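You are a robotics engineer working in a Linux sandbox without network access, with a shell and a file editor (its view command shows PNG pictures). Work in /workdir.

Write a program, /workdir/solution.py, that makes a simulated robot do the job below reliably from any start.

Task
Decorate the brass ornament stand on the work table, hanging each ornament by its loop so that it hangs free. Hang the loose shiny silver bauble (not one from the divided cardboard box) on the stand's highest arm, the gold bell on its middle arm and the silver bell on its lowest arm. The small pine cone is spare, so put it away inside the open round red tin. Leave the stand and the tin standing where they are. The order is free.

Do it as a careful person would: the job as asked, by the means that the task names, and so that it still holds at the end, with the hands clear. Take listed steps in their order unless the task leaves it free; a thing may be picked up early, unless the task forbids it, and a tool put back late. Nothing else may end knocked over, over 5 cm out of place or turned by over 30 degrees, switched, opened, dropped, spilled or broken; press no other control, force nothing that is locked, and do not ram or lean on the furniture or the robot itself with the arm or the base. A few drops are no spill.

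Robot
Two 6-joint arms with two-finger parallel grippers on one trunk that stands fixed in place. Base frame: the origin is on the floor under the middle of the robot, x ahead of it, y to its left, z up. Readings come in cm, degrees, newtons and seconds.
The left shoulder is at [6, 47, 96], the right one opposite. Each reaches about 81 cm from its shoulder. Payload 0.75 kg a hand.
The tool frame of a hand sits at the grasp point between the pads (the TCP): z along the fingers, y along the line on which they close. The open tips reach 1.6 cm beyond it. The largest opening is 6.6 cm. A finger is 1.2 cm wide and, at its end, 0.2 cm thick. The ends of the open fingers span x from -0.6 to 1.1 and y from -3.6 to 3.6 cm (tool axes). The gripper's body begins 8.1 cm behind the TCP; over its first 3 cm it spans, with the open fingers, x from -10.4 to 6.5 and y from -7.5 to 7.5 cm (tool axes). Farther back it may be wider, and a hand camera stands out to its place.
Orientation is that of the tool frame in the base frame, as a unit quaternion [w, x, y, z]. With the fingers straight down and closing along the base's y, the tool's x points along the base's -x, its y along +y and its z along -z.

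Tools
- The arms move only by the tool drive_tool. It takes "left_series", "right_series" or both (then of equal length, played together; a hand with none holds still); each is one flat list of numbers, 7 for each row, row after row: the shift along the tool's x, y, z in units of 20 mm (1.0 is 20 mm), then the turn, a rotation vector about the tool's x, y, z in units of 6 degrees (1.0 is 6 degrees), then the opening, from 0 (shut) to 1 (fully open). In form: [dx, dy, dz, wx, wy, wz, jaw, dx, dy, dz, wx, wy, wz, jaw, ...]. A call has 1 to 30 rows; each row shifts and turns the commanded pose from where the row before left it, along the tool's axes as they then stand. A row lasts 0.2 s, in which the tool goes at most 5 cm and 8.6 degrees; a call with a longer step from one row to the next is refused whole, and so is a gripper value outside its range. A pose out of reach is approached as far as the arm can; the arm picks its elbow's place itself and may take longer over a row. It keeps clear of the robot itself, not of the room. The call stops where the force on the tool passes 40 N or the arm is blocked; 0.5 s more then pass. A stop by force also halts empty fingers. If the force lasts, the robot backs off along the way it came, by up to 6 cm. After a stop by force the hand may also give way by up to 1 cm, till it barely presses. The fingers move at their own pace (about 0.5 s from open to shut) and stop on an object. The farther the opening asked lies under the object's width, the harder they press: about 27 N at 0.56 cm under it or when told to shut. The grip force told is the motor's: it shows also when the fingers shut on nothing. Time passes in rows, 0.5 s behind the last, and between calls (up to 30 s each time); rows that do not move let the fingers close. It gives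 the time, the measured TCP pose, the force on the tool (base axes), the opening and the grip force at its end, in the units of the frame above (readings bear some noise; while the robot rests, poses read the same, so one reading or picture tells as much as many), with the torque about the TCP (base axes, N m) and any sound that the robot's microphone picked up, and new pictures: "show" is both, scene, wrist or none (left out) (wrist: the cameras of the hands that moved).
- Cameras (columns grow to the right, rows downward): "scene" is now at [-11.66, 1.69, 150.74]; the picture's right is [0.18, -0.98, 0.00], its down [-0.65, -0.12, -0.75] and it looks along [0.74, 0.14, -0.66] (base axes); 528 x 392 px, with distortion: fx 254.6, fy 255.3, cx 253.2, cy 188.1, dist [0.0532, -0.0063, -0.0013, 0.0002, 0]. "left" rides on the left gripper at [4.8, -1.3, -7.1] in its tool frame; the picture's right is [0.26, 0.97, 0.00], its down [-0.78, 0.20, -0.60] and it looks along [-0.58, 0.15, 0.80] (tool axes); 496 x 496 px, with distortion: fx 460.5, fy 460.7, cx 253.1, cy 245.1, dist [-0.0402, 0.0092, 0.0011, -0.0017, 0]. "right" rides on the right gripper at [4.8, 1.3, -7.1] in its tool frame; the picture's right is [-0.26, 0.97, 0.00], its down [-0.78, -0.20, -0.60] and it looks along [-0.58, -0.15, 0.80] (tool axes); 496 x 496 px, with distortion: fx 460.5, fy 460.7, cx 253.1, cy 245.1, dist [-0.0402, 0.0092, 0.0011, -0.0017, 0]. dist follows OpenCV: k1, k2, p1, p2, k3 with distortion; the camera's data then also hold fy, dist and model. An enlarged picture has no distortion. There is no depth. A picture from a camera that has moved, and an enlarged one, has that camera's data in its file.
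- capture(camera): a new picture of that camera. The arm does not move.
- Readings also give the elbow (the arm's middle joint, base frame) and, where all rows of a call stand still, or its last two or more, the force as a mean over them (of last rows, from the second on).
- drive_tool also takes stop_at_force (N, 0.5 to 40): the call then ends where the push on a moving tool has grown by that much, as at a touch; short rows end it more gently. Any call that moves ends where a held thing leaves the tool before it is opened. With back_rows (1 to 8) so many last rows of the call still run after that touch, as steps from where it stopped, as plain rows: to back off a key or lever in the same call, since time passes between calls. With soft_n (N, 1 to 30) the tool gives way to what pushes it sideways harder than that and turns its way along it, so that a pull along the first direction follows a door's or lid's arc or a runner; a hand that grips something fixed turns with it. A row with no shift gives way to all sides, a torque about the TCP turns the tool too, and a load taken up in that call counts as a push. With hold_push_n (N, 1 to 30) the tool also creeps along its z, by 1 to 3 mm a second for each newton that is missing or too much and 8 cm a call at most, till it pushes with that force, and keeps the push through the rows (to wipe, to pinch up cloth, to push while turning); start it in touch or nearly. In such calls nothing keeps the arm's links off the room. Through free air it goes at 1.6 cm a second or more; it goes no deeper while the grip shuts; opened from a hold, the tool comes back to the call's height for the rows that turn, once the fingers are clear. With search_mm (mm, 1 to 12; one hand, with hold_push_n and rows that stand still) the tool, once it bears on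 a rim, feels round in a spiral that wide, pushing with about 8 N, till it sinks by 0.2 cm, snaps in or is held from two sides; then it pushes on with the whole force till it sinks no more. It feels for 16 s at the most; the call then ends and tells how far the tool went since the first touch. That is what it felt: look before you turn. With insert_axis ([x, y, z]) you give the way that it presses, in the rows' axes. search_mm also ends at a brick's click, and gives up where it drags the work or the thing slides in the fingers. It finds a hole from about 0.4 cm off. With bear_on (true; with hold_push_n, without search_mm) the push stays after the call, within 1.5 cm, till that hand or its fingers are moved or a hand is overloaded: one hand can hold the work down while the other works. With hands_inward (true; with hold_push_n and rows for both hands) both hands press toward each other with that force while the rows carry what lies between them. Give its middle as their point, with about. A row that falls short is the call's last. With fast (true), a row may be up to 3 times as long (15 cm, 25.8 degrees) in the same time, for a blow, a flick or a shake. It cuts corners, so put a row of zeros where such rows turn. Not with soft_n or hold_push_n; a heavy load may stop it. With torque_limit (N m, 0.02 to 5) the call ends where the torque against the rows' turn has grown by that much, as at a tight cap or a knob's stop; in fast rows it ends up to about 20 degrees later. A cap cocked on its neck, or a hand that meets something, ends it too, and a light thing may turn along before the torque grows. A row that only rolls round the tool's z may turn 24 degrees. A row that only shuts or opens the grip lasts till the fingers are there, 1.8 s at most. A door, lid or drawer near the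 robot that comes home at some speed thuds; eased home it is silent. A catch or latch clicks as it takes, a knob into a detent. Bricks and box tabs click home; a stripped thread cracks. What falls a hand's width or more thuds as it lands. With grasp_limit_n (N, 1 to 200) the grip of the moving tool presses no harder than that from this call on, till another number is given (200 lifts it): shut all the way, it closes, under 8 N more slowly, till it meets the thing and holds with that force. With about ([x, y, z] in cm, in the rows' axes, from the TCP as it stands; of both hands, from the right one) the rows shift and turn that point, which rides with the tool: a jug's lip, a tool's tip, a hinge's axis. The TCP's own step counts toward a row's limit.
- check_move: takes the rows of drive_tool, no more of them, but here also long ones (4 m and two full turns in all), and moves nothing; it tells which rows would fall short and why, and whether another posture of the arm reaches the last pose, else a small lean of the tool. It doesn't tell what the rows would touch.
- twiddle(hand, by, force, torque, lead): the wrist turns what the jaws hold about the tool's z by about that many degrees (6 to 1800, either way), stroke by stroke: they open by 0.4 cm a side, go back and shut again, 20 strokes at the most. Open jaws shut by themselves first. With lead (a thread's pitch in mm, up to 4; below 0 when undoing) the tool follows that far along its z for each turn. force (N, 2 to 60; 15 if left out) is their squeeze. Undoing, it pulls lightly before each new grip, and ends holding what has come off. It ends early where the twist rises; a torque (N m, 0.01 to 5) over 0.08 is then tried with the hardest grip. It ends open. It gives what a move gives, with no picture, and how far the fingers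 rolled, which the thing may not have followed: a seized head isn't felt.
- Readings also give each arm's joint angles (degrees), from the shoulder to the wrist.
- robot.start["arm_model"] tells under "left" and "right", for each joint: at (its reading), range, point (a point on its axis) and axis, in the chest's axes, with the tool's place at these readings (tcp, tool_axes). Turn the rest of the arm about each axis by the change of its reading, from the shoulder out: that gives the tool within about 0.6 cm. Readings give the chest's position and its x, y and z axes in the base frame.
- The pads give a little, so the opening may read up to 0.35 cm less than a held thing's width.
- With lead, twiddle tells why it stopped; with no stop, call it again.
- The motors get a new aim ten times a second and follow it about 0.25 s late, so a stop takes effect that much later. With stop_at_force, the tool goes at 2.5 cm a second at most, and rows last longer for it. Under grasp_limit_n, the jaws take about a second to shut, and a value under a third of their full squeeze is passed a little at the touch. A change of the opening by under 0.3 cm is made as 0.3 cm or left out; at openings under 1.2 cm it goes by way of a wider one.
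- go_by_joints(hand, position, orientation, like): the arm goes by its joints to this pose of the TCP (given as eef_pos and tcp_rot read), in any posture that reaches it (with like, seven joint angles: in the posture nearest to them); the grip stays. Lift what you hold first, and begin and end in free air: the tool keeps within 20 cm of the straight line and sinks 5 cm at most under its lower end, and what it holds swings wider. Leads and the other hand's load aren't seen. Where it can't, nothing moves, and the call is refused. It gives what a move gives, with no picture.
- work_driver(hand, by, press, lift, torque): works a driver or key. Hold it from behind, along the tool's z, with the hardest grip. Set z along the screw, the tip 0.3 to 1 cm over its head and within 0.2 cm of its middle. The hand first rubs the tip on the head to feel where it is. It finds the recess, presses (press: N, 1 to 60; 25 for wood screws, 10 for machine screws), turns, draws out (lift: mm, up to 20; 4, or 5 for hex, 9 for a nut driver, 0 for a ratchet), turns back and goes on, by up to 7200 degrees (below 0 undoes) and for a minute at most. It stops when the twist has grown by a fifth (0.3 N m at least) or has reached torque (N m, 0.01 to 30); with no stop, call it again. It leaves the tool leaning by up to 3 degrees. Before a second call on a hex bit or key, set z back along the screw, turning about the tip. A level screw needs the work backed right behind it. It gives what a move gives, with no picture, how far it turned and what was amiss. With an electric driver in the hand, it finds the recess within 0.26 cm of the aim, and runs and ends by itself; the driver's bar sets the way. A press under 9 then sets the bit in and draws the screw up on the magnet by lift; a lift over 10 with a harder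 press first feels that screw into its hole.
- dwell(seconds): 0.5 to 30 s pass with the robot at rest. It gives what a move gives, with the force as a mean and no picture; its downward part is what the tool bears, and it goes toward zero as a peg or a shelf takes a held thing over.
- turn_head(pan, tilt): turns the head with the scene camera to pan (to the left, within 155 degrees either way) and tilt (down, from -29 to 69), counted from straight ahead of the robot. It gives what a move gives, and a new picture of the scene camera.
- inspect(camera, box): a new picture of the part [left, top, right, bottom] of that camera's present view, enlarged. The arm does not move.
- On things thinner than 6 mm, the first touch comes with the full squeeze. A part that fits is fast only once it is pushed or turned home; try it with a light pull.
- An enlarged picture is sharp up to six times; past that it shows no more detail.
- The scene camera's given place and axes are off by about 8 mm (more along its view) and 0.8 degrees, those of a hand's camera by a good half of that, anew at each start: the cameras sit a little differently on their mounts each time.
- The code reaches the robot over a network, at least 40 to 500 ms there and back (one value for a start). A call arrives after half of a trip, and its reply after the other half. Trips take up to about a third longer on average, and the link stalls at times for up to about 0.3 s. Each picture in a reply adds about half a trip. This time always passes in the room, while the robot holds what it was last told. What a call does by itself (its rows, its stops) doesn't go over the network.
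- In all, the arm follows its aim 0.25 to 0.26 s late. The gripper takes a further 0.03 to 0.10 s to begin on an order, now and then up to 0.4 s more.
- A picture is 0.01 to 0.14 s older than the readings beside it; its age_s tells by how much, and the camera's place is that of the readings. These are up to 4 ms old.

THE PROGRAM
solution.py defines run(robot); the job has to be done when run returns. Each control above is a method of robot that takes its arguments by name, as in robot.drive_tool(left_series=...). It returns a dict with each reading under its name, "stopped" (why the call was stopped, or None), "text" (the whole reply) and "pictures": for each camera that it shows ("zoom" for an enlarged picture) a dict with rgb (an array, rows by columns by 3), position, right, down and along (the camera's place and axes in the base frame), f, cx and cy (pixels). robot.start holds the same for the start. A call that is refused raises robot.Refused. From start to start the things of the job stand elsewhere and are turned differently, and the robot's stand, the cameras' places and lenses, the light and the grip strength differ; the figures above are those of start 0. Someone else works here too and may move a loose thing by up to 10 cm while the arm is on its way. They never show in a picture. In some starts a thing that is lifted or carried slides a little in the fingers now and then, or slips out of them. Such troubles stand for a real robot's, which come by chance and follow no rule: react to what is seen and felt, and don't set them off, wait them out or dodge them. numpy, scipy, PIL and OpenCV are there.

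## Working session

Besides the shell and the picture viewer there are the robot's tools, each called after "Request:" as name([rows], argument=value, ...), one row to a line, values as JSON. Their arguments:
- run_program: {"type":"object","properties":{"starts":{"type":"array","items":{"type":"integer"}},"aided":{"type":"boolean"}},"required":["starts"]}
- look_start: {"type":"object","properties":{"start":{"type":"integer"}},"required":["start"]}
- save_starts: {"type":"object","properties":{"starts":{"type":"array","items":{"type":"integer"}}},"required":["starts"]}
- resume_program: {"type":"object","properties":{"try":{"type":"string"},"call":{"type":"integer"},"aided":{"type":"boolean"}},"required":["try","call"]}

Start 0 reads:
clock: 0.0
left_eef_pos: [24.96, 66.14, 115.27]
left_tcp_rot: [-0.01, -0.001, 1.0, -0.009]
left_wrist_force: [-0.9, -0.6, 0.0]
left_moment: [0.01, -0.03, -0.02]
left_gripper_width: 6.6
left_grip_force: 0.1
left_joint angles: [-45.2, -13.5, 0.0, 86.7, -0.2, 108.4, -45.2]
left_elbow: [5.1, 46.1, 126.6]
right_eef_pos: [26.95, -10.75, 115.84]
right_tcp_rot: [-0.003, 0.0, 1.0, -0.004]
right_wrist_force: [0.4, -0.9, 0.3]
right_moment: [0.01, -0.01, 0.02]
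right_gripper_width: 6.6
right_grip_force: 0.0
right_joint angles: [60.0, 18.5, 0.0, 45.2, 0.0, 116.9, 59.9]
right_elbow: [13.59, -33.9, 122.59]
chest position: [0.01, 0.0, 96.01]
chest axes: [[1.0, 0.0, 0.0], [0.0, 1.0, 0.0], [0.0, 0.0, 1.0]]
head pan, tilt: [10.6, 41.3]
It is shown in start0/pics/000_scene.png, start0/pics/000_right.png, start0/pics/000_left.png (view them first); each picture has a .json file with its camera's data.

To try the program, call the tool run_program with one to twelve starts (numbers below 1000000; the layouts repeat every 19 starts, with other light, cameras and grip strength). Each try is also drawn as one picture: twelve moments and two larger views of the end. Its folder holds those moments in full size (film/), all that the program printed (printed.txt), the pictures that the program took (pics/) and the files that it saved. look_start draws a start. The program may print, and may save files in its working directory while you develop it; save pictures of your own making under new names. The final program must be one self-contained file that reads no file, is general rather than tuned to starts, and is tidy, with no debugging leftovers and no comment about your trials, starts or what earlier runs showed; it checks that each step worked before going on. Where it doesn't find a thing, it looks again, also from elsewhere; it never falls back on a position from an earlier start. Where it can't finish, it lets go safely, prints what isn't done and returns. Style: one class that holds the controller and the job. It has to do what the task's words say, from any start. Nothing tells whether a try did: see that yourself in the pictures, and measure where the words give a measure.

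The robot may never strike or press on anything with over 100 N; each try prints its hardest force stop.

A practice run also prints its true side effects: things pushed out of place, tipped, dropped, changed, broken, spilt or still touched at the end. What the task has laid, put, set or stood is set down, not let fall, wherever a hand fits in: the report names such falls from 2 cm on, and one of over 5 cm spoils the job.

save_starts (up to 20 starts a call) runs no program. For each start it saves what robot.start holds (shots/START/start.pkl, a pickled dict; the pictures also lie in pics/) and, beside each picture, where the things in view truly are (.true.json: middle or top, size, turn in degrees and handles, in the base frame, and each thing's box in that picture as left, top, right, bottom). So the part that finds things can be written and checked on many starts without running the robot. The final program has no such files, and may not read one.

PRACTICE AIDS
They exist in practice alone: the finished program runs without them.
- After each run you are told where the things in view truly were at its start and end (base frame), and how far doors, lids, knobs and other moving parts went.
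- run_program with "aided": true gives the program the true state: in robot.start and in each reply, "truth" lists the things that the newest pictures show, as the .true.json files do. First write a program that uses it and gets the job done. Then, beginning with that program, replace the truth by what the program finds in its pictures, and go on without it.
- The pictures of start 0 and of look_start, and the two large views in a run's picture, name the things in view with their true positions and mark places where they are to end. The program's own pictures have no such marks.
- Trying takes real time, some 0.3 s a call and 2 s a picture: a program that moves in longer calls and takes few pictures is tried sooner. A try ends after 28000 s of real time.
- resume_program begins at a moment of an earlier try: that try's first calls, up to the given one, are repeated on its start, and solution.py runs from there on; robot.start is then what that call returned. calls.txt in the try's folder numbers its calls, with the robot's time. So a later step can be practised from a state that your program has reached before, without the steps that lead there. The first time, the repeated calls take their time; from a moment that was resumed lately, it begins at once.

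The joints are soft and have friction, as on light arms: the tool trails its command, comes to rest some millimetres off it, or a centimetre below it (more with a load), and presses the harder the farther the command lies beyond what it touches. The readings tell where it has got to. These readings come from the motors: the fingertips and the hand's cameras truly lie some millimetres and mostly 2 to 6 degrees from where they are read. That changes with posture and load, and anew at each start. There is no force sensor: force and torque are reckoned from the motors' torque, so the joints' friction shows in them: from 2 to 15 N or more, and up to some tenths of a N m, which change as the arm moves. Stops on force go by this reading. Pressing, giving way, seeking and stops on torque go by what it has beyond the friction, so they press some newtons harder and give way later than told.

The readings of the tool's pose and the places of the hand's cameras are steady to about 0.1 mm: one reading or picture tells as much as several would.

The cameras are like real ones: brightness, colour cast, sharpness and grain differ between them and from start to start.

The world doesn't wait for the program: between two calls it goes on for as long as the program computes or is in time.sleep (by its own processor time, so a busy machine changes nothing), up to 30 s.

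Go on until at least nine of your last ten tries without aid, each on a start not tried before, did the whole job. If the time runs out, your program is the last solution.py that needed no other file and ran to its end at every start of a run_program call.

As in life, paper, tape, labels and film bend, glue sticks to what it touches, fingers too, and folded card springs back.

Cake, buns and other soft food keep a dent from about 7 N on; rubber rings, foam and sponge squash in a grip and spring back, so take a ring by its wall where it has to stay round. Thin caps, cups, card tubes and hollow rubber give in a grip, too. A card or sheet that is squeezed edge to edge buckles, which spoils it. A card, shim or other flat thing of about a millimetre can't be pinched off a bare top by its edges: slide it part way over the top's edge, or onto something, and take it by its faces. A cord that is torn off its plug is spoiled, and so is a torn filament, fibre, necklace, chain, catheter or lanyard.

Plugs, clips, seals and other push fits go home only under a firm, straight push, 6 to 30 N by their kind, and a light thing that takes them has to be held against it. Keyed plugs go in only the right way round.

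```bash
cd /workdir; ls -laR . | head -50; nproc; free -g; python3 -V; python3 -c "import numpy, scipy, cv2, PIL; print(numpy.__version__, scipy.__version__, cv2.__version__, PIL.__version__)"
```

```text
.:
total 16
drwxr-xr-x  4 agent agent 4096 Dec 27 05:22 .
drwxr-xr-x 22 root  root  4096 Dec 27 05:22 ..
drwxr-xr-x  2 agent agent 4096 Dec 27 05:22 pics
drwxr-xr-x  3 agent agent 4096 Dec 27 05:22 start0

./pics:
total 8
drwxr-xr-x 2 agent agent 4096 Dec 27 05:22 .
drwxr-xr-x 4 agent agent 4096 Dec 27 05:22 ..

./start0:
total 12
drwxr-xr-x 3 agent agent 4096 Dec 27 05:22 .
drwxr-xr-x 4 agent agent 4096 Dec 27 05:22 ..
drwxr-xr-x 2 agent agent 4096 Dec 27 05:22 pics

./start0/pics:
total 988
drwxr-xr-x 2 agent agent   4096 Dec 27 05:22 .
drwxr-xr-x 3 agent agent   4096 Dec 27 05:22 ..
-rw-r--r-- 1 agent agent    274 Jan  1  1970 000_left.json
-rw-r--r-- 1 agent agent 322745 Jan  1  1970 000_left.png
-rw-r--r-- 1 agent agent    277 Jan  1  1970 000_right.json
-rw-r--r-- 1 agent agent 379289 Jan  1  1970 000_right.png
-rw-r--r-- 1 agent agent    275 Jan  1  1970 000_scene.json
-rw-r--r-- 1 agent agent 285201 Jan  1  1970 000_scene.png
2
               total        used        free      shared  buff/cache   available
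Mem:               3           0           3           0           0           3
Swap:              0           0           0
Python 3.13.15
2.3.5 1.16.1 4.12.0 12.3.0
```

View /workdir/start0/pics/000_scene.png

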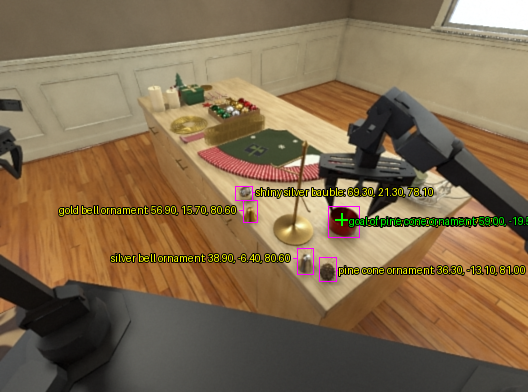

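View /workdir/start0/pics/000_right.png

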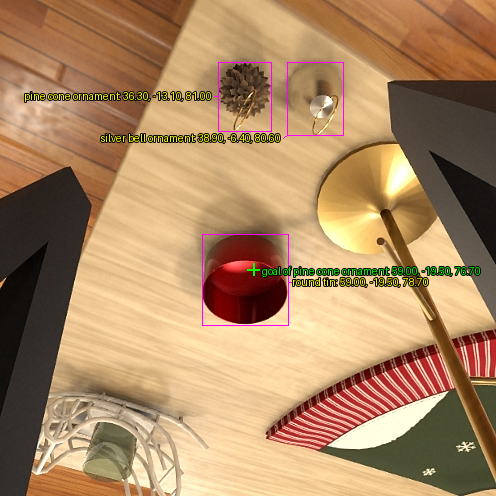

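View /workdir/start0/pics/000_left.png

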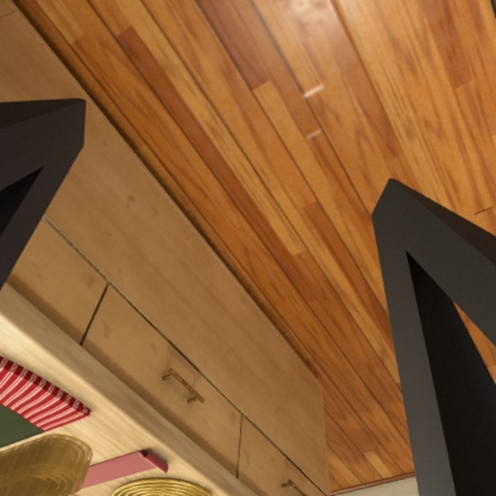

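Request:
save_starts(starts=[0,1,2,3,4,5,6,7,8,9,10,11,12,13,14,15,16,17,18])

```text
shots/0: start.pkl, pics/000_scene.true.json, pics/000_right.true.json, pics/000_left.true.json
shots/1: start.pkl, pics/000_scene.true.json, pics/000_right.true.json, pics/000_left.true.json
shots/2: start.pkl, pics/000_scene.true.json, pics/000_right.true.json, pics/000_left.true.json
shots/3: start.pkl, pics/000_scene.true.json, pics/000_right.true.json, pics/000_left.true.json
shots/4: start.pkl, pics/000_scene.true.json, pics/000_right.true.json, pics/000_left.true.json
shots/5: start.pkl, pics/000_scene.true.json, pics/000_right.true.json, pics/000_left.true.json
shots/6: start.pkl, pics/000_scene.true.json, pics/000_right.true.json, pics/000_left.true.json
shots/7: start.pkl, pics/000_scene.true.json, pics/000_right.true.json, pics/000_left.true.json
shots/8: start.pkl, pics/000_scene.true.json, pics/000_right.true.json, pics/000_left.true.json
shots/9: start.pkl, pics/000_scene.true.json, pics/000_right.true.json, pics/000_left.true.json
shots/10: start.pkl, pics/000_scene.true.json, pics/000_right.true.json, pics/000_left.true.json
shots/11: start.pkl, pics/000_scene.true.json, pics/000_right.true.json, pics/000_left.true.json
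shots/12: start.pkl, pics/000_scene.true.json, pics/000_right.true.json, pics/000_left.true.json
shots/13: start.pkl, pics/000_scene.true.json, pics/000_right.true.json, pics/000_left.true.json
shots/14: start.pkl, pics/000_scene.true.json, pics/000_right.true.json, pics/000_left.true.json
shots/15: start.pkl, pics/000_scene.true.json, pics/000_right.true.json, pics/000_left.true.json
shots/16: start.pkl, pics/000_scene.true.json, pics/000_right.true.json, pics/000_left.true.json
shots/17: start.pkl, pics/000_scene.true.json, pics/000_right.true.json, pics/000_left.true.json
shots/18: start.pkl, pics/000_scene.true.json, pics/000_right.true.json, pics/000_left.true.json
```

```bash
cd /workdir; cat start0/pics/*.json; ls -R shots | head -40
```

```text
{"position": [20.32, 65.01, 122.44], "right": [-0.2576, 0.9662, -0.0134], "down": [0.7878, 0.218, 0.576], "along": [0.5595, 0.1378, -0.8173], "f": 460.5, "cx": 253.1, "cy": 245.1, "fy": 460.7, "dist": [-0.0402, 0.0092, 0.0011, -0.0017, 0], "model": "radial", "age_s": 0.026}{"position": [22.22, -9.37, 123.02], "right": [0.2551, 0.9668, -0.0121], "down": [0.7791, -0.1982, 0.5947], "along": [0.5727, -0.1611, -0.8039], "f": 460.5, "cx": 253.1, "cy": 245.1, "fy": 460.7, "dist": [-0.0402, 0.0092, 0.0011, -0.0017, 0], "model": "radial", "age_s": 0.029}{"position": [-11.66, 1.69, 150.74], "right": [0.1833, -0.9831, 0.0], "down": [-0.6493, -0.1211, -0.7508], "along": [0.7381, 0.1376, -0.6605], "f": 254.6, "cx": 253.2, "cy": 188.1, "fy": 255.3, "dist": [0.0532, -0.0063, -0.0013, 0.0002, 0], "model": "radial", "age_s": 0.036}shots:
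0
1
10
11
12
13
14
15
16
17
18
2
3
4
5
6
7
8
9

shots/0:
pics
start.pkl

shots/0/pics:
000_left.json
000_left.png
000_left.true.json
000_right.json
000_right.png
000_right.true.json
000_scene.json
000_scene.png
000_scene.true.json

shots/1:
pics
start.pkl
```

```bash
cd /workdir; cat shots/0/pics/000_scene.true.json; echo; cat shots/0/pics/000_right.true.json; echo; python3 -c "
import pickle
s=pickle.load(open('shots/0/start.pkl','rb'))
for k,v in s.items():
    if k=='pictures':
        for c,p in v.items():
            print(c,{a:(b.shape if a=='rgb' else b) for a,b in p.items()})
    else: print(k,':',v)
"
```

```text
{"time_s": 0.0, "things": [{"name": "shiny silver bauble", "centre": [69.3, 21.3, 78.1], "size": [6.0, 6.0, 10.6], "yaw": 135.0, "tilt": 113, "foot_top_z": [73.3, 82.9], "box": [235, 186, 252, 200]}, {"name": "top arm of the stand", "top": [48.8, 3.5, 109.2], "size": [0.6, 6.0], "yaw": -135.0}, {"name": "gold bell ornament", "centre": [56.9, 15.7, 80.6], "size": [5.6, 5.3, 9.2], "yaw": 132.0, "tilt": 0, "foot_top_z": [76.0, 85.2], "box": [243, 200, 257, 222]}, {"name": "middle arm of the stand", "top": [56.1, 5.2, 102.2], "size": [0.6, 6.0], "yaw": 160.0}, {"name": "silver bell ornament", "centre": [38.9, -6.4, 80.6], "size": [5.6, 5.3, 9.2], "yaw": 135.0, "tilt": 0, "foot_top_z": [76.0, 85.2], "box": [297, 248, 313, 274]}, {"name": "low arm of the stand", "top": [47.2, -3.8, 96.2], "size": [0.6, 6.0], "yaw": -70.0}, {"name": "pine cone ornament", "centre": [36.3, -13.1, 81.0], "size": [4.9, 4.7, 10.0], "yaw": -46.0, "tilt": 0, "foot_top_z": [76.0, 86.0], "box": [319, 257, 336, 281]}, {"name": "round tin", "centre": [59.0, -19.5, 78.7], "size": [10.4, 10.4, 5.5], "yaw": -41.0, "tilt": 0, "foot_top_z": [76.0, 81.5], "box": [328, 206, 359, 237]}]}
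{"time_s": 0.0, "things": [{"name": "shiny silver bauble", "centre": [69.3, 21.3, 78.1], "size": [6.0, 6.0, 10.6], "yaw": 135.0, "tilt": 113, "foot_top_z": [73.3, 82.9]}, {"name": "top arm of the stand", "top": [48.8, 3.5, 109.2], "size": [0.6, 6.0], "yaw": -135.0}, {"name": "gold bell ornament", "centre": [56.9, 15.7, 80.6], "size": [5.6, 5.3, 9.2], "yaw": 132.0, "tilt": 0, "foot_top_z": [76.0, 85.2]}, {"name": "middle arm of the stand", "top": [56.1, 5.2, 102.2], "size": [0.6, 6.0], "yaw": 160.0}, {"name": "silver bell ornament", "centre": [38.9, -6.4, 80.6], "size": [5.6, 5.3, 9.2], "yaw": 135.0, "tilt": 0, "foot_top_z": [76.0, 85.2], "box": [287, 62, 343, 135]}, {"name": "low arm of the stand", "top": [47.2, -3.8, 96.2], "size": [0.6, 6.0], "yaw": -70.0}, {"name": "pine cone ornament", "centre": [36.3, -13.1, 81.0], "size": [4.9, 4.7, 10.0], "yaw": -46.0, "tilt": 0, "foot_top_z": [76.0, 86.0], "box": [218, 62, 271, 131]}, {"name": "round tin", "centre": [59.0, -19.5, 78.7], "size": [10.4, 10.4, 5.5], "yaw": -41.0, "tilt": 0, "foot_top_z": [76.0, 81.5], "box": [202, 234, 288, 325]}]}
stopped : None
text : clock: 0.0
left_eef_pos: [24.96, 66.14, 115.27]
left_tcp_rot: [-0.01, -0.001, 1.0, -0.009]
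left_wrist_force: [-0.9, -0.6, 0.0]
left_moment: [0.01, -0.03, -0.02]
left_gripper_width: 6.6
left_grip_force: 0.1
left_joint angles: [-45.2, -13.5, 0.0, 86.7, -0.2, 108.4, -45.2]
left_elbow: [5.1, 46.1, 126.6]
right_eef_pos: [26.95, -10.75, 115.84]
right_tcp_rot: [-0.003, 0.0, 1.0, -0.004]
right_wrist_force: [0.4, -0.9, 0.3]
right_moment: [0.01, -0.01, 0.02]
right_gripper_width: 6.6
right_grip_force: 0.0
right_joint angles: [60.0, 18.5, 0.0, 45.2, 0.0, 116.9, 59.9]
right_elbow: [13.59, -33.9, 122.59]
chest position: [0.01, 0.0, 96.01]
chest axes: [[1.0, 0.0, 0.0], [0.0, 1.0, 0.0], [0.0, 0.0, 1.0]]
head pan, tilt: [10.6, 41.3]
clock : 0.0
left_eef_pos : [24.96, 66.14, 115.27]
left_tcp_rot : [-0.01, -0.001, 1.0, -0.009]
left_wrist_force : [-0.9, -0.6, 0.0]
left_moment : [0.01, -0.03, -0.02]
left_gripper_width : 6.6
left_grip_force : 0.1
left_joint angles : [-45.2, -13.5, 0.0, 86.7, -0.2, 108.4, -45.2]
left_elbow : [5.1, 46.1, 126.6]
right_eef_pos : [26.95, -10.75, 115.84]
right_tcp_rot : [-0.003, 0.0, 1.0, -0.004]
right_wrist_force : [0.4, -0.9, 0.3]
right_moment : [0.01, -0.01, 0.02]
right_gripper_width : 6.6
right_grip_force : 0.0
right_joint angles : [60.0, 18.5, 0.0, 45.2, 0.0, 116.9, 59.9]
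right_elbow : [13.59, -33.9, 122.59]
chest position : [0.01, 0.0, 96.01]
chest axes : [[1.0, 0.0, 0.0], [0.0, 1.0, 0.0], [0.0, 0.0, 1.0]]
head pan, tilt : [10.6, 41.3]
scene {'position': array([-11.66,   1.69, 150.74]), 'right': array([ 0.1833, -0.9831,  0.    ]), 'down': array([-0.6493, -0.1211, -0.7508]), 'along': array([ 0.7381,  0.1376, -0.6605]), 'f': 254.6, 'cx': 253.2, 'cy': 188.1, 'fy': 255.3, 'dist': array([ 0.0532, -0.0063, -0.0013,  0.0002,  0.    ]), 'model': 'radial', 'age_s': 0.036, 'rgb': (392, 528, 3)}
right {'position': array([ 22.22,  -9.37, 123.02]), 'right': array([ 0.2551,  0.9668, -0.0121]), 'down': array([ 0.7791, -0.1982,  0.5947]), 'along': array([ 0.5727, -0.1611, -0.8039]), 'f': 460.5, 'cx': 253.1, 'cy': 245.1, 'fy': 460.7, 'dist': array([-0.0402,  0.0092,  0.0011, -0.0017,  0.    ]), 'model': 'radial', 'age_s': 0.029, 'rgb': (496, 496, 3)}
left {'position': array([ 20.32,  65.01, 122.44]), 'right': array([-0.2576,  0.9662, -0.0134]), 'down': array([0.7878, 0.218 , 0.576 ]), 'along': array([ 0.5595,  0.1378, -0.8173]), 'f': 460.5, 'cx': 253.1, 'cy': 245.1, 'fy': 460.7, 'dist': array([-0.0402,  0.0092,  0.0011, -0.0017,  0.    ]), 'model': 'radial', 'age_s': 0.026, 'rgb': (496, 496, 3)}
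arm_model : {'left': {'at': [-45.19, -13.49, 0.0, 86.69, -0.17, 108.38, -45.22], 'range': [[-175.0, 175.0], [-104.0, 70.0], [0.0, 0.0], [2.0, 178.0], [-175.0, 175.0], [-105.0, 126.0], [-175.0, 175.0]], 'point': [[6.0, 47.0, -4.81], [6.0, 47.0, 0.0], [6.0, 47.0, 0.0], [5.15, 46.14, 30.56], [18.64, 59.72, 36.34], [25.39, 66.51, 39.24], [25.16, 66.33, 28.77]], 'axis': [[0.0, 0.0, -1.0], [-0.7094, 0.7048, 0.0], [0.0, 0.0, 0.0], [-0.7094, 0.7048, 0.0], [-0.6747, -0.6791, -0.2892], [-0.71, 0.7042, 0.0029], [0.0214, 0.0175, 0.9996]], 'slides': [False, False, False, False, False, False, False], 'tcp': [24.97, 66.17, 19.27], 'tool_axes': [[-0.9998, -0.001, 0.0206], [-0.0014, 0.9998, -0.0175], [-0.0206, -0.0175, -0.9996]]}, 'right': {'at': [59.98, 18.54, 0.0, 45.19, 0.02, 116.89, 59.9], 'range': [[-175.0, 175.0], [-104.0, 70.0], [0.0, 0.0], [2.0, 178.0], [-175.0, 175.0], [-105.0, 126.0], [-175.0, 175.0]], 'point': [[6.0, -47.0, -4.8], [6.0, -47.0, 0.0], [6.0, -47.0, 0.0], [13.6, -33.85, 26.55], [22.57, -18.33, 35.4], [27.05, -10.56, 39.83], [26.99, -10.66, 29.36]], 'axis': [[0.0, 0.0, 1.0], [-0.8659, 0.5003, 0.0], [0.0, 0.0, 0.0], [-0.8659, 0.5003, 0.0], [0.4486, 0.7764, 0.4427], [-0.8659, 0.5001, 0.0004], [-0.0057, -0.0092, -0.9999]], 'slides': [False, False, False, False, False, False, False], 'tcp': [26.95, -10.75, 19.86], 'tool_axes': [[-1.0, -0.0007, 0.005], [-0.0008, 1.0, -0.0092], [-0.0049, -0.0092, -0.9999]]}}
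```

```bash
cd /workdir; mkdir -p dev v; cat > dev/mont.py <<'E'
import sys, cv2, numpy as np
def mont(ims, cols, scale=1.0):
    h=max(i.shape[0] for i in ims); w=max(i.shape[1] for i in ims)
    rows=(len(ims)+cols-1)//cols
    o=np.zeros((rows*h,cols*w,3),np.uint8)
    for k,i in enumerate(ims):
        o[k//cols*h:k//cols*h+i.shape[0],k%cols*w:k%cols*w+i.shape[1]]=i
    if scale!=1: o=cv2.resize(o,None,fx=scale,fy=scale,interpolation=cv2.INTER_AREA if scale<1 else cv2.INTER_CUBIC)
    return o
if __name__=='__main__':
    out,cols,scale=sys.argv[1],int(sys.argv[2]),float(sys.argv[3])
    ims=[]
    for f in sys.argv[4:]:
        i=cv2.imread(f); cv2.putText(i,'/'.join(f.split('/')[-3:]).replace('pics/',''),(4,14),0,0.5,(0,255,0),1); ims.append(i)
    cv2.imwrite(out,mont(ims,cols,scale))
E
python3 dev/mont.py v/a.png 3 1 shots/{1,2,3,4,5,6,7,8,9}/pics/000_scene.png;python3 dev/mont.py v/b.png 3 1 shots/{10,11,12,13,14,15,16,17,18}/pics/000_scene.png
```

```text
(no output)
```

View /workdir/v/a.png

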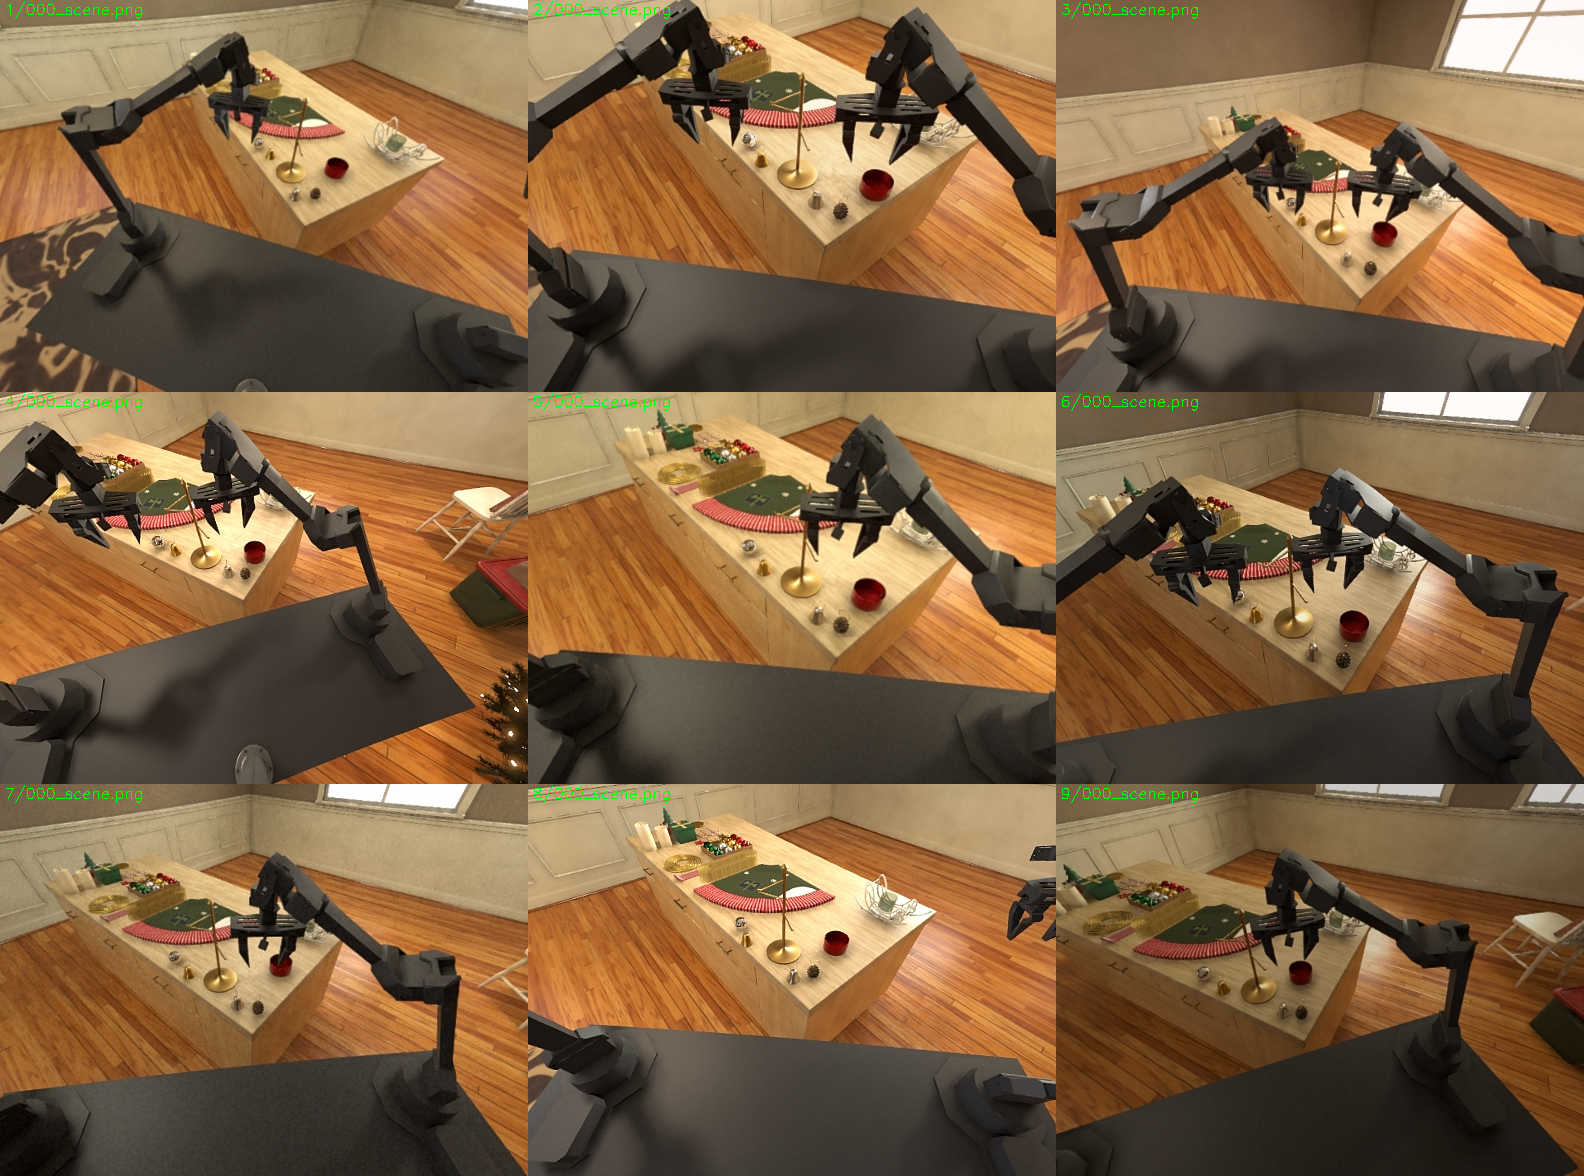

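View /workdir/v/b.png

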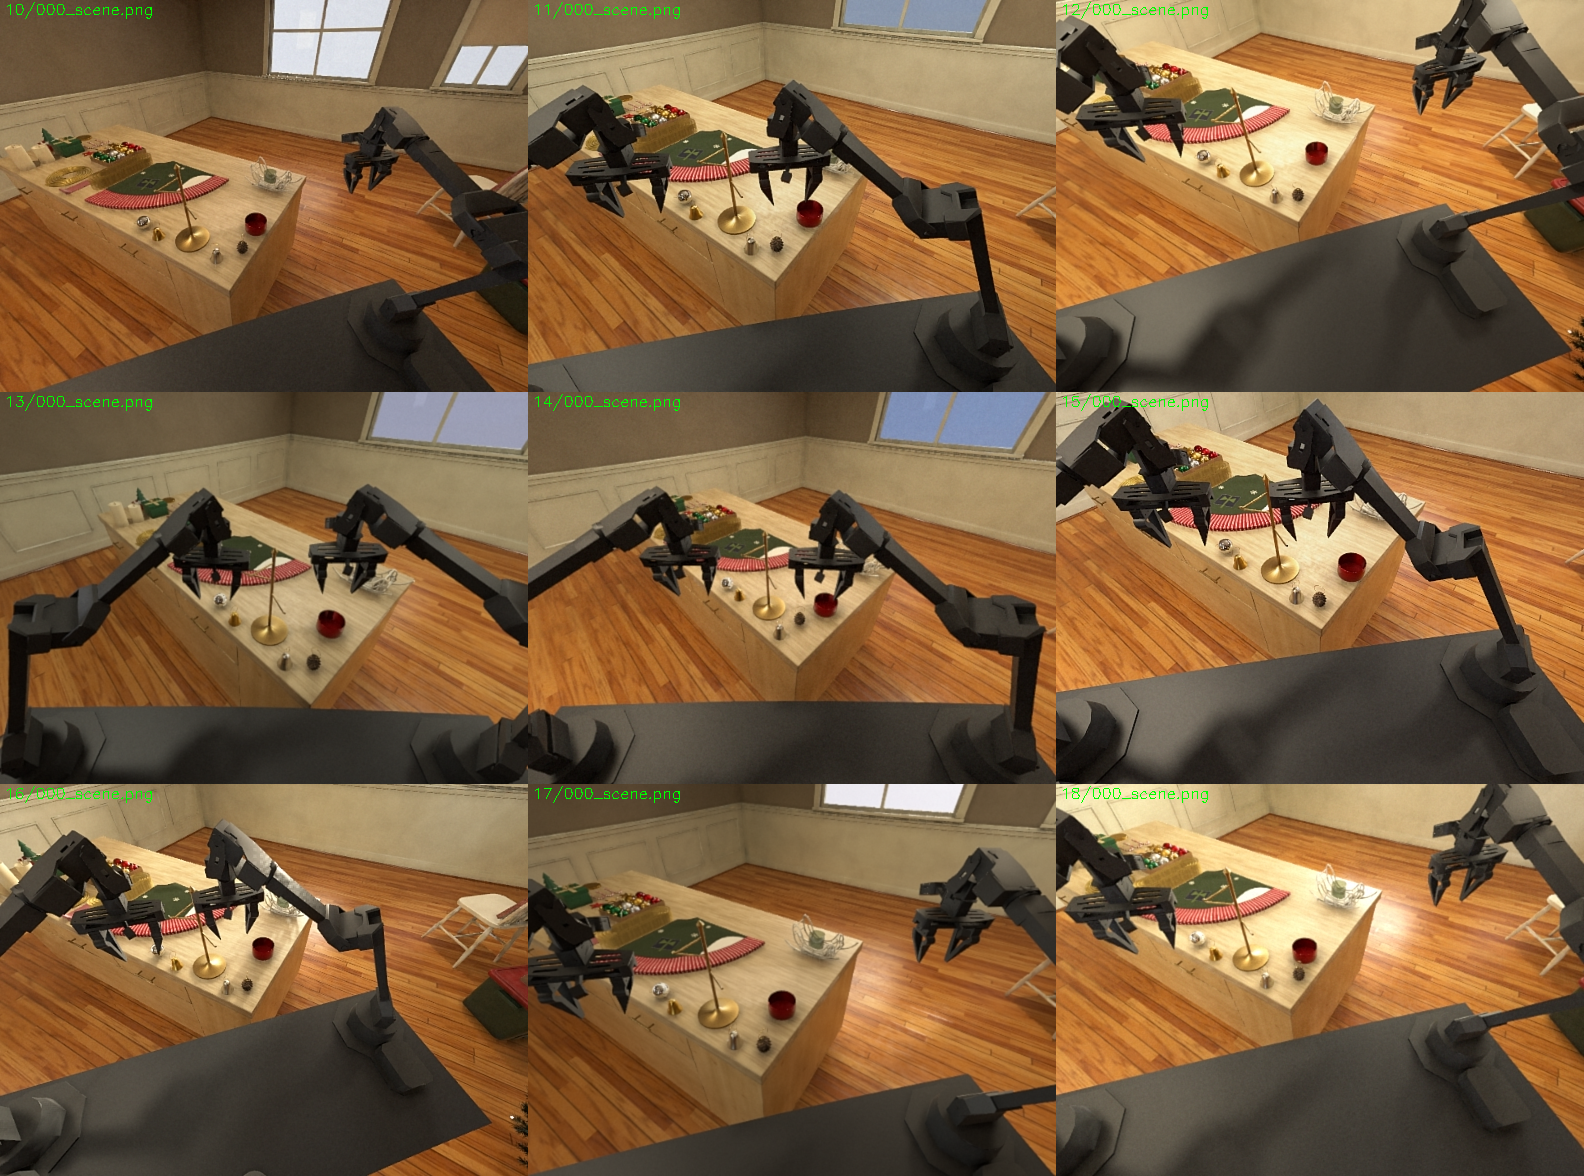

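```bash
cd /workdir; python3 -c "
import json,pickle,numpy as np
names=None
T={}
for s in range(19):
    t=json.load(open(f'shots/{s}/pics/000_scene.true.json'))['things']
    for o in t: T.setdefault(o['name'],[]).append((s,o))
for n,l in T.items():
    print(n)
    for s,o in l: print('  ',s,o.get('centre',o.get('top')),o['size'],o['yaw'],o.get('tilt'),o.get('foot_top_z'))
for s in range(19):
    d=pickle.load(open(f'shots/{s}/start.pkl','rb'))
    p=d['pictures']
    print(s,d['left_eef_pos'],d['right_eef_pos'],d['chest position'],d['head pan, tilt'],p['scene']['position'],p['scene']['f'],p['scene']['rgb'].shape,p['right']['f'],p['right']['rgb'].shape, d['arm_model']['left']['point'][1])
"
```

```text
shiny silver bauble
   0 [69.3, 21.3, 78.1] [6.0, 6.0, 10.6] 135.0 113 [73.3, 82.9]
   1 [76.4, 28.3, 78.1] [6.0, 6.0, 10.6] 135.0 113 [73.3, 82.9]
   2 [76.4, 28.3, 78.1] [6.0, 6.0, 10.6] 135.0 113 [73.3, 82.9]
   3 [69.3, 21.3, 78.1] [6.0, 6.0, 10.6] 135.0 113 [73.3, 82.9]
   4 [72.9, 24.8, 78.1] [6.0, 6.0, 10.6] 135.0 113 [73.3, 82.9]
   5 [69.3, 21.3, 78.1] [6.0, 6.0, 10.6] 135.0 113 [73.3, 82.9]
   6 [65.8, 17.7, 78.1] [6.0, 6.0, 10.6] 135.0 113 [73.3, 82.9]
   7 [76.4, 28.3, 78.1] [6.0, 6.0, 10.6] 135.0 113 [73.3, 82.9]
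   8 [76.4, 28.3, 78.1] [6.0, 6.0, 10.6] 135.0 113 [73.3, 82.9]
   9 [69.3, 21.3, 78.1] [6.0, 6.0, 10.6] 135.0 113 [73.3, 82.9]
   10 [76.4, 28.3, 78.1] [6.0, 6.0, 10.6] 135.0 113 [73.3, 82.9]
   11 [76.4, 28.3, 78.1] [6.0, 6.0, 10.6] 135.0 113 [73.3, 82.9]
   12 [72.9, 24.8, 78.1] [6.0, 6.0, 10.6] 135.0 113 [73.3, 82.9]
   13 [65.8, 17.7, 78.1] [6.0, 6.0, 10.6] 135.0 113 [73.3, 82.9]
   14 [76.4, 28.3, 78.1] [6.0, 6.0, 10.6] 135.0 113 [73.3, 82.9]
   15 [72.9, 24.8, 78.1] [6.0, 6.0, 10.6] 135.0 113 [73.3, 82.9]
   16 [69.3, 21.3, 78.1] [6.0, 6.0, 10.6] 135.0 113 [73.3, 82.9]
   17 [76.4, 28.3, 78.1] [6.0, 6.0, 10.6] 135.0 113 [73.3, 82.9]
   18 [76.4, 28.3, 78.1] [6.0, 6.0, 10.6] 135.0 113 [73.3, 82.9]
top arm of the stand
   0 [48.8, 3.5, 109.2] [0.6, 6.0] -135.0 None None
   1 [55.9, 10.6, 109.2] [0.6, 6.0] -135.0 None None
   2 [55.9, 10.6, 109.2] [0.6, 6.0] -135.0 None None
   3 [48.8, 3.5, 109.2] [0.6, 6.0] -135.0 None None
   4 [52.3, 7.1, 109.2] [0.6, 6.0] -135.0 None None
   5 [48.8, 3.5, 109.2] [0.6, 6.0] -135.0 None None
   6 [45.3, 0.0, 109.2] [0.6, 6.0] -135.0 None None
   7 [55.9, 10.6, 109.2] [0.6, 6.0] -135.0 None None
   8 [55.9, 10.6, 109.2] [0.6, 6.0] -135.0 None None
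   9 [48.8, 3.5, 109.2] [0.6, 6.0] -135.0 None None
   10 [55.9, 10.6, 109.2] [0.6, 6.0] -135.0 None None
   11 [55.9, 10.6, 109.2] [0.6, 6.0] -135.0 None None
   12 [52.3, 7.1, 109.2] [0.6, 6.0] -135.0 None None
   13 [45.3, 0.0, 109.2] [0.6, 6.0] -135.0 None None
   14 [55.9, 10.6, 109.2] [0.6, 6.0] -135.0 None None
   15 [52.3, 7.1, 109.2] [0.6, 6.0] -135.0 None None
   16 [48.8, 3.5, 109.2] [0.6, 6.0] -135.0 None None
   17 [55.9, 10.6, 109.2] [0.6, 6.0] -135.0 None None
   18 [55.9, 10.6, 109.2] [0.6, 6.0] -135.0 None None
gold bell ornament
   0 [56.9, 15.7, 80.6] [5.6, 5.3, 9.2] 132.0 0 [76.0, 85.2]
   1 [69.2, 18.5, 80.6] [5.6, 5.3, 9.2] 126.0 0 [76.0, 85.2]
   2 [65.1, 19.8, 80.6] [5.6, 5.3, 9.2] 135.0 0 [76.0, 85.2]
   3 [58.0, 12.7, 80.6] [5.6, 5.3, 9.2] 135.0 0 [76.0, 85.2]
   4 [64.7, 15.9, 80.6] [5.6, 5.3, 9.2] -50.0 0 [76.0, 85.2]
   5 [58.0, 12.7, 80.6] [5.6, 5.3, 9.2] 135.0 0 [76.0, 85.2]
   6 [54.4, 9.2, 80.6] [5.6, 5.3, 9.2] 135.0 0 [76.0, 85.2]
   7 [65.1, 19.8, 80.6] [5.6, 5.3, 9.2] 135.0 0 [76.0, 85.2]
   8 [65.1, 22.6, 80.6] [5.6, 5.3, 9.2] -129.0 0 [76.0, 85.2]
   9 [58.0, 12.7, 80.6] [5.6, 5.3, 9.2] 135.0 0 [76.0, 85.2]
   10 [66.4, 20.3, 80.6] [5.6, 5.3, 9.2] 126.0 0 [76.0, 85.2]
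   11 [65.8, 21.8, 80.6] [5.6, 5.3, 9.2] 43.0 0 [76.0, 85.2]
   12 [61.5, 16.3, 80.6] [5.6, 5.3, 9.2] 135.0 0 [76.0, 85.2]
   13 [54.4, 9.2, 80.6] [5.6, 5.3, 9.2] 135.0 0 [76.0, 85.2]
   14 [67.7, 19.9, 80.6] [5.6, 5.3, 9.2] -134.0 0 [76.0, 85.2]
   15 [62.2, 17.7, 80.6] [5.6, 5.3, 9.2] -40.0 0 [76.0, 85.2]
   16 [58.0, 12.7, 80.6] [5.6, 5.3, 9.2] 135.0 0 [76.0, 85.2]
   17 [66.0, 21.5, 80.6] [5.6, 5.3, 9.2] 141.0 0 [76.0, 85.2]
   18 [65.1, 19.8, 80.6] [5.6, 5.3, 9.2] 135.0 0 [76.0, 85.2]
middle arm of the stand
   0 [56.1, 5.2, 102.2] [0.6, 6.0] 160.0 None None
   1 [63.2, 12.2, 102.2] [0.6, 6.0] 160.0 None None
   2 [63.2, 12.2, 102.2] [0.6, 6.0] 160.0 None None
   3 [56.1, 5.2, 102.2] [0.6, 6.0] 160.0 None None
   4 [59.7, 8.7, 102.2] [0.6, 6.0] 160.0 None None
   5 [56.1, 5.2, 102.2] [0.6, 6.0] 160.0 None None
   6 [52.6, 1.6, 102.2] [0.6, 6.0] 160.0 None None
   7 [63.2, 12.2, 102.2] [0.6, 6.0] 160.0 None None
   8 [63.2, 12.2, 102.2] [0.6, 6.0] 160.0 None None
   9 [56.1, 5.2, 102.2] [0.6, 6.0] 160.0 None None
   10 [63.2, 12.2, 102.2] [0.6, 6.0] 160.0 None None
   11 [63.2, 12.2, 102.2] [0.6, 6.0] 160.0 None None
   12 [59.7, 8.7, 102.2] [0.6, 6.0] 160.0 None None
   13 [52.6, 1.6, 102.2] [0.6, 6.0] 160.0 None None
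   14 [63.2, 12.2, 102.2] [0.6, 6.0] 160.0 None None
   15 [59.7, 8.7, 102.2] [0.6, 6.0] 160.0 None None
   16 [56.1, 5.2, 102.2] [0.6, 6.0] 160.0 None None
   17 [63.2, 12.2, 102.2] [0.6, 6.0] 160.0 None None
   18 [63.2, 12.2, 102.2] [0.6, 6.0] 160.0 None None
silver bell ornament
   0 [38.9, -6.4, 80.6] [5.6, 5.3, 9.2] 135.0 0 [76.0, 85.2]
   1 [46.0, 0.7, 80.6] [5.6, 5.3, 9.2] 135.0 0 [76.0, 85.2]
   2 [48.1, -2.0, 80.6] [5.6, 5.3, 9.2] -50.0 0 [76.0, 85.2]
   3 [39.2, -8.4, 80.6] [5.6, 5.3, 9.2] -116.0 0 [76.0, 85.2]
   4 [44.1, -6.2, 80.6] [5.6, 5.3, 9.2] 169.0 0 [76.0, 85.2]
   5 [38.5, -7.2, 80.6] [5.6, 5.3, 9.2] 68.0 0 [76.0, 85.2]
   6 [35.4, -9.9, 80.6] [5.6, 5.3, 9.2] 135.0 0 [76.0, 85.2]
   7 [45.8, -1.1, 80.6] [5.6, 5.3, 9.2] -170.0 0 [76.0, 85.2]
   8 [46.0, 0.7, 80.6] [5.6, 5.3, 9.2] 135.0 0 [76.0, 85.2]
   9 [39.0, -8.6, 80.6] [5.6, 5.3, 9.2] 29.0 0 [76.0, 85.2]
   10 [47.3, -3.3, 80.6] [5.6, 5.3, 9.2] -123.0 0 [76.0, 85.2]
   11 [46.0, 0.7, 80.6] [5.6, 5.3, 9.2] 135.0 0 [76.0, 85.2]
   12 [41.9, -3.5, 80.6] [5.6, 5.3, 9.2] 27.0 0 [76.0, 85.2]
   13 [35.4, -9.9, 80.6] [5.6, 5.3, 9.2] 135.0 0 [76.0, 85.2]
   14 [46.0, 0.7, 80.6] [5.6, 5.3, 9.2] 135.0 0 [76.0, 85.2]
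   15 [42.4, -2.8, 80.6] [5.6, 5.3, 9.2] 135.0 0 [76.0, 85.2]
   16 [38.9, -6.4, 80.6] [5.6, 5.3, 9.2] 135.0 0 [76.0, 85.2]
   17 [46.0, 0.7, 80.6] [5.6, 5.3, 9.2] 135.0 0 [76.0, 85.2]
   18 [46.0, 0.7, 80.6] [5.6, 5.3, 9.2] 135.0 0 [76.0, 85.2]
low arm of the stand
   0 [47.2, -3.8, 96.2] [0.6, 6.0] -70.0 None None
   1 [54.2, 3.3, 96.2] [0.6, 6.0] -70.0 None None
   2 [54.2, 3.3, 96.2] [0.6, 6.0] -70.0 None None
   3 [47.2, -3.8, 96.2] [0.6, 6.0] -70.0 None None
   4 [50.7, -0.3, 96.2] [0.6, 6.0] -70.0 None None
   5 [47.2, -3.8, 96.2] [0.6, 6.0] -70.0 None None
   6 [43.6, -7.3, 96.2] [0.6, 6.0] -70.0 None None
   7 [54.2, 3.3, 96.2] [0.6, 6.0] -70.0 None None
   8 [54.2, 3.3, 96.2] [0.6, 6.0] -70.0 None None
   9 [47.2, -3.8, 96.2] [0.6, 6.0] -70.0 None None
   10 [54.2, 3.3, 96.2] [0.6, 6.0] -70.0 None None
   11 [54.2, 3.3, 96.2] [0.6, 6.0] -70.0 None None
   12 [50.7, -0.3, 96.2] [0.6, 6.0] -70.0 None None
   13 [43.6, -7.3, 96.2] [0.6, 6.0] -70.0 None None
   14 [54.2, 3.3, 96.2] [0.6, 6.0] -70.0 None None
   15 [50.7, -0.3, 96.2] [0.6, 6.0] -70.0 None None
   16 [47.2, -3.8, 96.2] [0.6, 6.0] -70.0 None None
   17 [54.2, 3.3, 96.2] [0.6, 6.0] -70.0 None None
   18 [54.2, 3.3, 96.2] [0.6, 6.0] -70.0 None None
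pine cone ornament
   0 [36.3, -13.1, 81.0] [4.9, 4.7, 10.0] -46.0 0 [76.0, 86.0]
   1 [48.5, -7.6, 81.0] [4.9, 4.7, 10.0] -40.0 0 [76.0, 86.0]
   2 [43.8, -9.9, 81.0] [4.9, 4.7, 10.0] 135.0 0 [76.0, 86.0]
   3 [35.9, -17.0, 81.0] [4.9, 4.7, 10.0] -51.0 0 [76.0, 86.0]
   4 [40.3, -13.4, 81.0] [4.9, 4.7, 10.0] 135.0 0 [76.0, 86.0]
   5 [34.9, -14.4, 81.0] [4.9, 4.7, 10.0] -133.0 0 [76.0, 86.0]
   6 [30.5, -19.0, 81.0] [4.9, 4.7, 10.0] -37.0 0 [76.0, 86.0]
   7 [42.0, -9.1, 81.0] [4.9, 4.7, 10.0] -30.0 0 [76.0, 86.0]
   8 [48.2, -6.9, 81.0] [4.9, 4.7, 10.0] -119.0 0 [76.0, 86.0]
   9 [35.4, -15.0, 81.0] [4.9, 4.7, 10.0] -48.0 0 [76.0, 86.0]
   10 [47.9, -14.4, 81.0] [4.9, 4.7, 10.0] 142.0 0 [76.0, 86.0]
   11 [44.6, -8.1, 81.0] [4.9, 4.7, 10.0] 65.0 0 [76.0, 86.0]
   12 [39.2, -12.0, 81.0] [4.9, 4.7, 10.0] 54.0 0 [76.0, 86.0]
   13 [34.6, -19.4, 81.0] [4.9, 4.7, 10.0] 35.0 0 [76.0, 86.0]
   14 [52.0, -7.6, 81.0] [4.9, 4.7, 10.0] -83.0 0 [76.0, 86.0]
   15 [38.7, -10.3, 81.0] [4.9, 4.7, 10.0] 56.0 0 [76.0, 86.0]
   16 [37.1, -14.6, 81.0] [4.9, 4.7, 10.0] 157.0 0 [76.0, 86.0]
   17 [41.6, -8.4, 81.0] [4.9, 4.7, 10.0] 123.0 0 [76.0, 86.0]
   18 [45.5, -11.8, 81.0] [4.9, 4.7, 10.0] 53.0 0 [76.0, 86.0]
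round tin
   0 [59.0, -19.5, 78.7] [10.4, 10.4, 5.5] -41.0 0 [76.0, 81.5]
   1 [68.0, -15.4, 78.7] [10.4, 10.4, 5.5] 118.0 0 [76.0, 81.5]
   2 [56.7, -21.8, 78.7] [10.4, 10.4, 5.5] 140.0 0 [76.0, 81.5]
   3 [53.3, -24.6, 78.7] [10.4, 10.4, 5.5] -95.0 0 [76.0, 81.5]
   4 [51.3, -21.0, 78.7] [10.4, 10.4, 5.5] 50.0 0 [76.0, 81.5]
   5 [47.7, -24.0, 78.7] [10.4, 10.4, 5.5] 11.0 0 [76.0, 81.5]
   6 [43.1, -26.0, 78.7] [10.4, 10.4, 5.5] -7.0 0 [76.0, 81.5]
   7 [65.1, -22.3, 78.7] [10.4, 10.4, 5.5] 35.0 0 [76.0, 81.5]
   8 [65.3, -16.8, 78.7] [10.4, 10.4, 5.5] 83.0 0 [76.0, 81.5]
   9 [55.6, -20.6, 78.7] [10.4, 10.4, 5.5] 53.0 0 [76.0, 81.5]
   10 [59.4, -23.8, 78.7] [10.4, 10.4, 5.5] 70.0 0 [76.0, 81.5]
   11 [57.5, -23.0, 78.7] [10.4, 10.4, 5.5] -173.0 0 [76.0, 81.5]
   12 [59.8, -26.1, 78.7] [10.4, 10.4, 5.5] 26.0 0 [76.0, 81.5]
   13 [51.6, -29.3, 78.7] [10.4, 10.4, 5.5] -87.0 0 [76.0, 81.5]
   14 [60.0, -19.7, 78.7] [10.4, 10.4, 5.5] -138.0 0 [76.0, 81.5]
   15 [51.8, -24.7, 78.7] [10.4, 10.4, 5.5] 179.0 0 [76.0, 81.5]
   16 [55.0, -27.4, 78.7] [10.4, 10.4, 5.5] -81.0 0 [76.0, 81.5]
   17 [57.2, -17.7, 78.7] [10.4, 10.4, 5.5] -33.0 0 [76.0, 81.5]
   18 [57.1, -16.7, 78.7] [10.4, 10.4, 5.5] 103.0 0 [76.0, 81.5]
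brass ornament stand
   5 [52.5, -0.2, 95.2] [18.5, 20.1, 38.5] -45.0 0 [76.0, 114.5]
   6 [49.0, -3.7, 95.2] [18.5, 20.1, 38.5] -45.0 0 [76.0, 114.5]
   13 [49.0, -3.7, 95.2] [18.5, 20.1, 38.5] -45.0 0 [76.0, 114.5]
   16 [52.5, -0.2, 95.2] [18.5, 20.1, 38.5] -45.0 0 [76.0, 114.5]
0 [24.96, 66.14, 115.27] [26.95, -10.75, 115.84] [0.01, 0.0, 96.01] [10.6, 41.3] [-11.66   1.69 150.74] 254.6 (392, 528, 3) 460.5 (496, 496, 3) [6.0, 47.0, 0.0]
1 [29.71, 19.32, 115.9] [30.06, -47.0, 115.87] [0.01, -0.01, 95.99] [17.2, 50.2] [-12.72   2.47 149.38] 201.1 (392, 528, 3) 460.5 (496, 496, 3) [6.0, 47.0, 0.0]
2 [29.24, 20.05, 115.85] [27.68, -8.89, 115.81] [0.0, -0.0, 95.98] [8.4, 47.8] [-12.19   1.26 149.74] 280.2 (392, 528, 3) 460.5 (496, 496, 3) [6.0, 47.0, 0.0]
3 [26.15, 12.57, 115.86] [27.01, -10.59, 115.83] [0.02, 0.01, 96.0] [6.9, 37.7] [-11.3    1.14 151.33] 209.3 (392, 528, 3) 460.5 (496, 496, 3) [6.0, 47.0, 0.0]
4 [30.25, 18.45, 115.89] [28.14, -7.42, 115.74] [0.0, 0.01, 96.01] [-15.7, 53.9] [-13.05  -2.14 148.86] 200.5 (392, 528, 3) 460.5 (496, 496, 3) [6.0, 47.0, 0.0]
5 [25.26, 65.85, 115.25] [27.8, -8.32, 115.77] [0.0, 0.01, 96.01] [5.7, 47.8] [-12.14   0.85 149.74] 268.9 (392, 528, 3) 460.5 (496, 496, 3) [6.0, 47.0, 0.0]
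6 [26.43, 11.92, 115.83] [26.74, -11.36, 115.82] [-0.0, 0.0, 95.99] [-8.0, 40.9] [-11.55  -1.28 150.81] 249.7 (392, 528, 3) 460.5 (496, 496, 3) [6.0, 47.0, 0.0]
7 [23.15, 67.79, 115.25] [27.76, -8.47, 115.74] [0.02, -0.0, 96.01] [-6.7, 43.9] [-11.79  -1.04 150.34] 229.2 (392, 528, 3) 460.5 (496, 496, 3) [6.0, 47.0, 0.0]
8 [22.79, 68.13, 115.08] [30.1, -47.01, 115.79] [-0.0, 0.0, 96.0] [3.6, 48.8] [-12.22   0.54 149.58] 235.5 (392, 528, 3) 460.5 (496, 496, 3) [6.0, 47.0, 0.0]
9 [25.27, 65.89, 115.04] [26.87, -10.95, 115.85] [0.02, 0.02, 96.0] [-17.7, 44.8] [-12.23  -2.7  150.19] 226.3 (392, 528, 3) 460.5 (496, 496, 3) [6.0, 47.0, 0.0]
10 [23.41, 67.53, 115.16] [30.1, -47.02, 115.83] [-0.01, -0.02, 96.0] [-15.6, 34.7] [-11.37  -2.6  151.83] 217.0 (392, 528, 3) 460.5 (496, 496, 3) [6.0, 47.0, 0.0]
11 [28.98, 20.38, 115.88] [27.82, -8.31, 115.84] [0.01, 0.01, 96.01] [-8.8, 39.7] [-11.48  -1.42 151.  ] 253.4 (392, 528, 3) 460.5 (496, 496, 3) [6.0, 47.0, 0.0]
12 [30.53, 18.05, 115.88] [30.02, -46.98, 115.84] [0.01, -0.01, 95.99] [-15.9, 51.1] [-12.76  -2.26 149.25] 216.7 (392, 528, 3) 460.5 (496, 496, 3) [6.0, 47.0, 0.0]
13 [27.62, 9.1, 115.79] [30.52, -17.99, 115.94] [-0.01, 0.01, 96.01] [2.1, 38.8] [-11.31   0.35 151.15] 234.6 (392, 528, 3) 460.5 (496, 496, 3) [6.0, 47.0, 0.0]
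14 [28.89, 20.54, 115.9] [27.63, -8.9, 115.81] [-0.01, 0.01, 96.0] [0.1, 38.5] [-1.129e+01  2.000e-02  1.512e+02] 223.7 (392, 528, 3) 460.5 (496, 496, 3) [6.0, 47.0, 0.0]
15 [30.46, 18.05, 115.85] [28.96, -5.98, 115.74] [-0.01, -0.01, 95.99] [-8.6, 49.2] [-12.34  -1.26 149.53] 253.3 (392, 528, 3) 460.5 (496, 496, 3) [6.0, 47.0, 0.0]
16 [26.41, 12.09, 115.87] [27.73, -8.61, 115.8] [0.02, -0.01, 96.0] [-16.6, 50.6] [-12.74  -2.37 149.32] 214.0 (392, 528, 3) 460.5 (496, 496, 3) [6.0, 47.0, 0.0]
17 [28.29, 21.36, 115.93] [30.06, -47.0, 115.79] [-0.0, -0.01, 95.98] [-11.2, 38.6] [-11.47  -1.83 151.19] 269.1 (392, 528, 3) 460.5 (496, 496, 3) [6.0, 47.0, 0.0]
18 [29.25, 20.02, 115.94] [30.07, -46.98, 115.8] [-0.01, -0.01, 96.01] [-13.9, 49.6] [-12.53  -2.03 149.47] 237.9 (392, 528, 3) 460.5 (496, 496, 3) [6.0, 47.0, 0.0]
```

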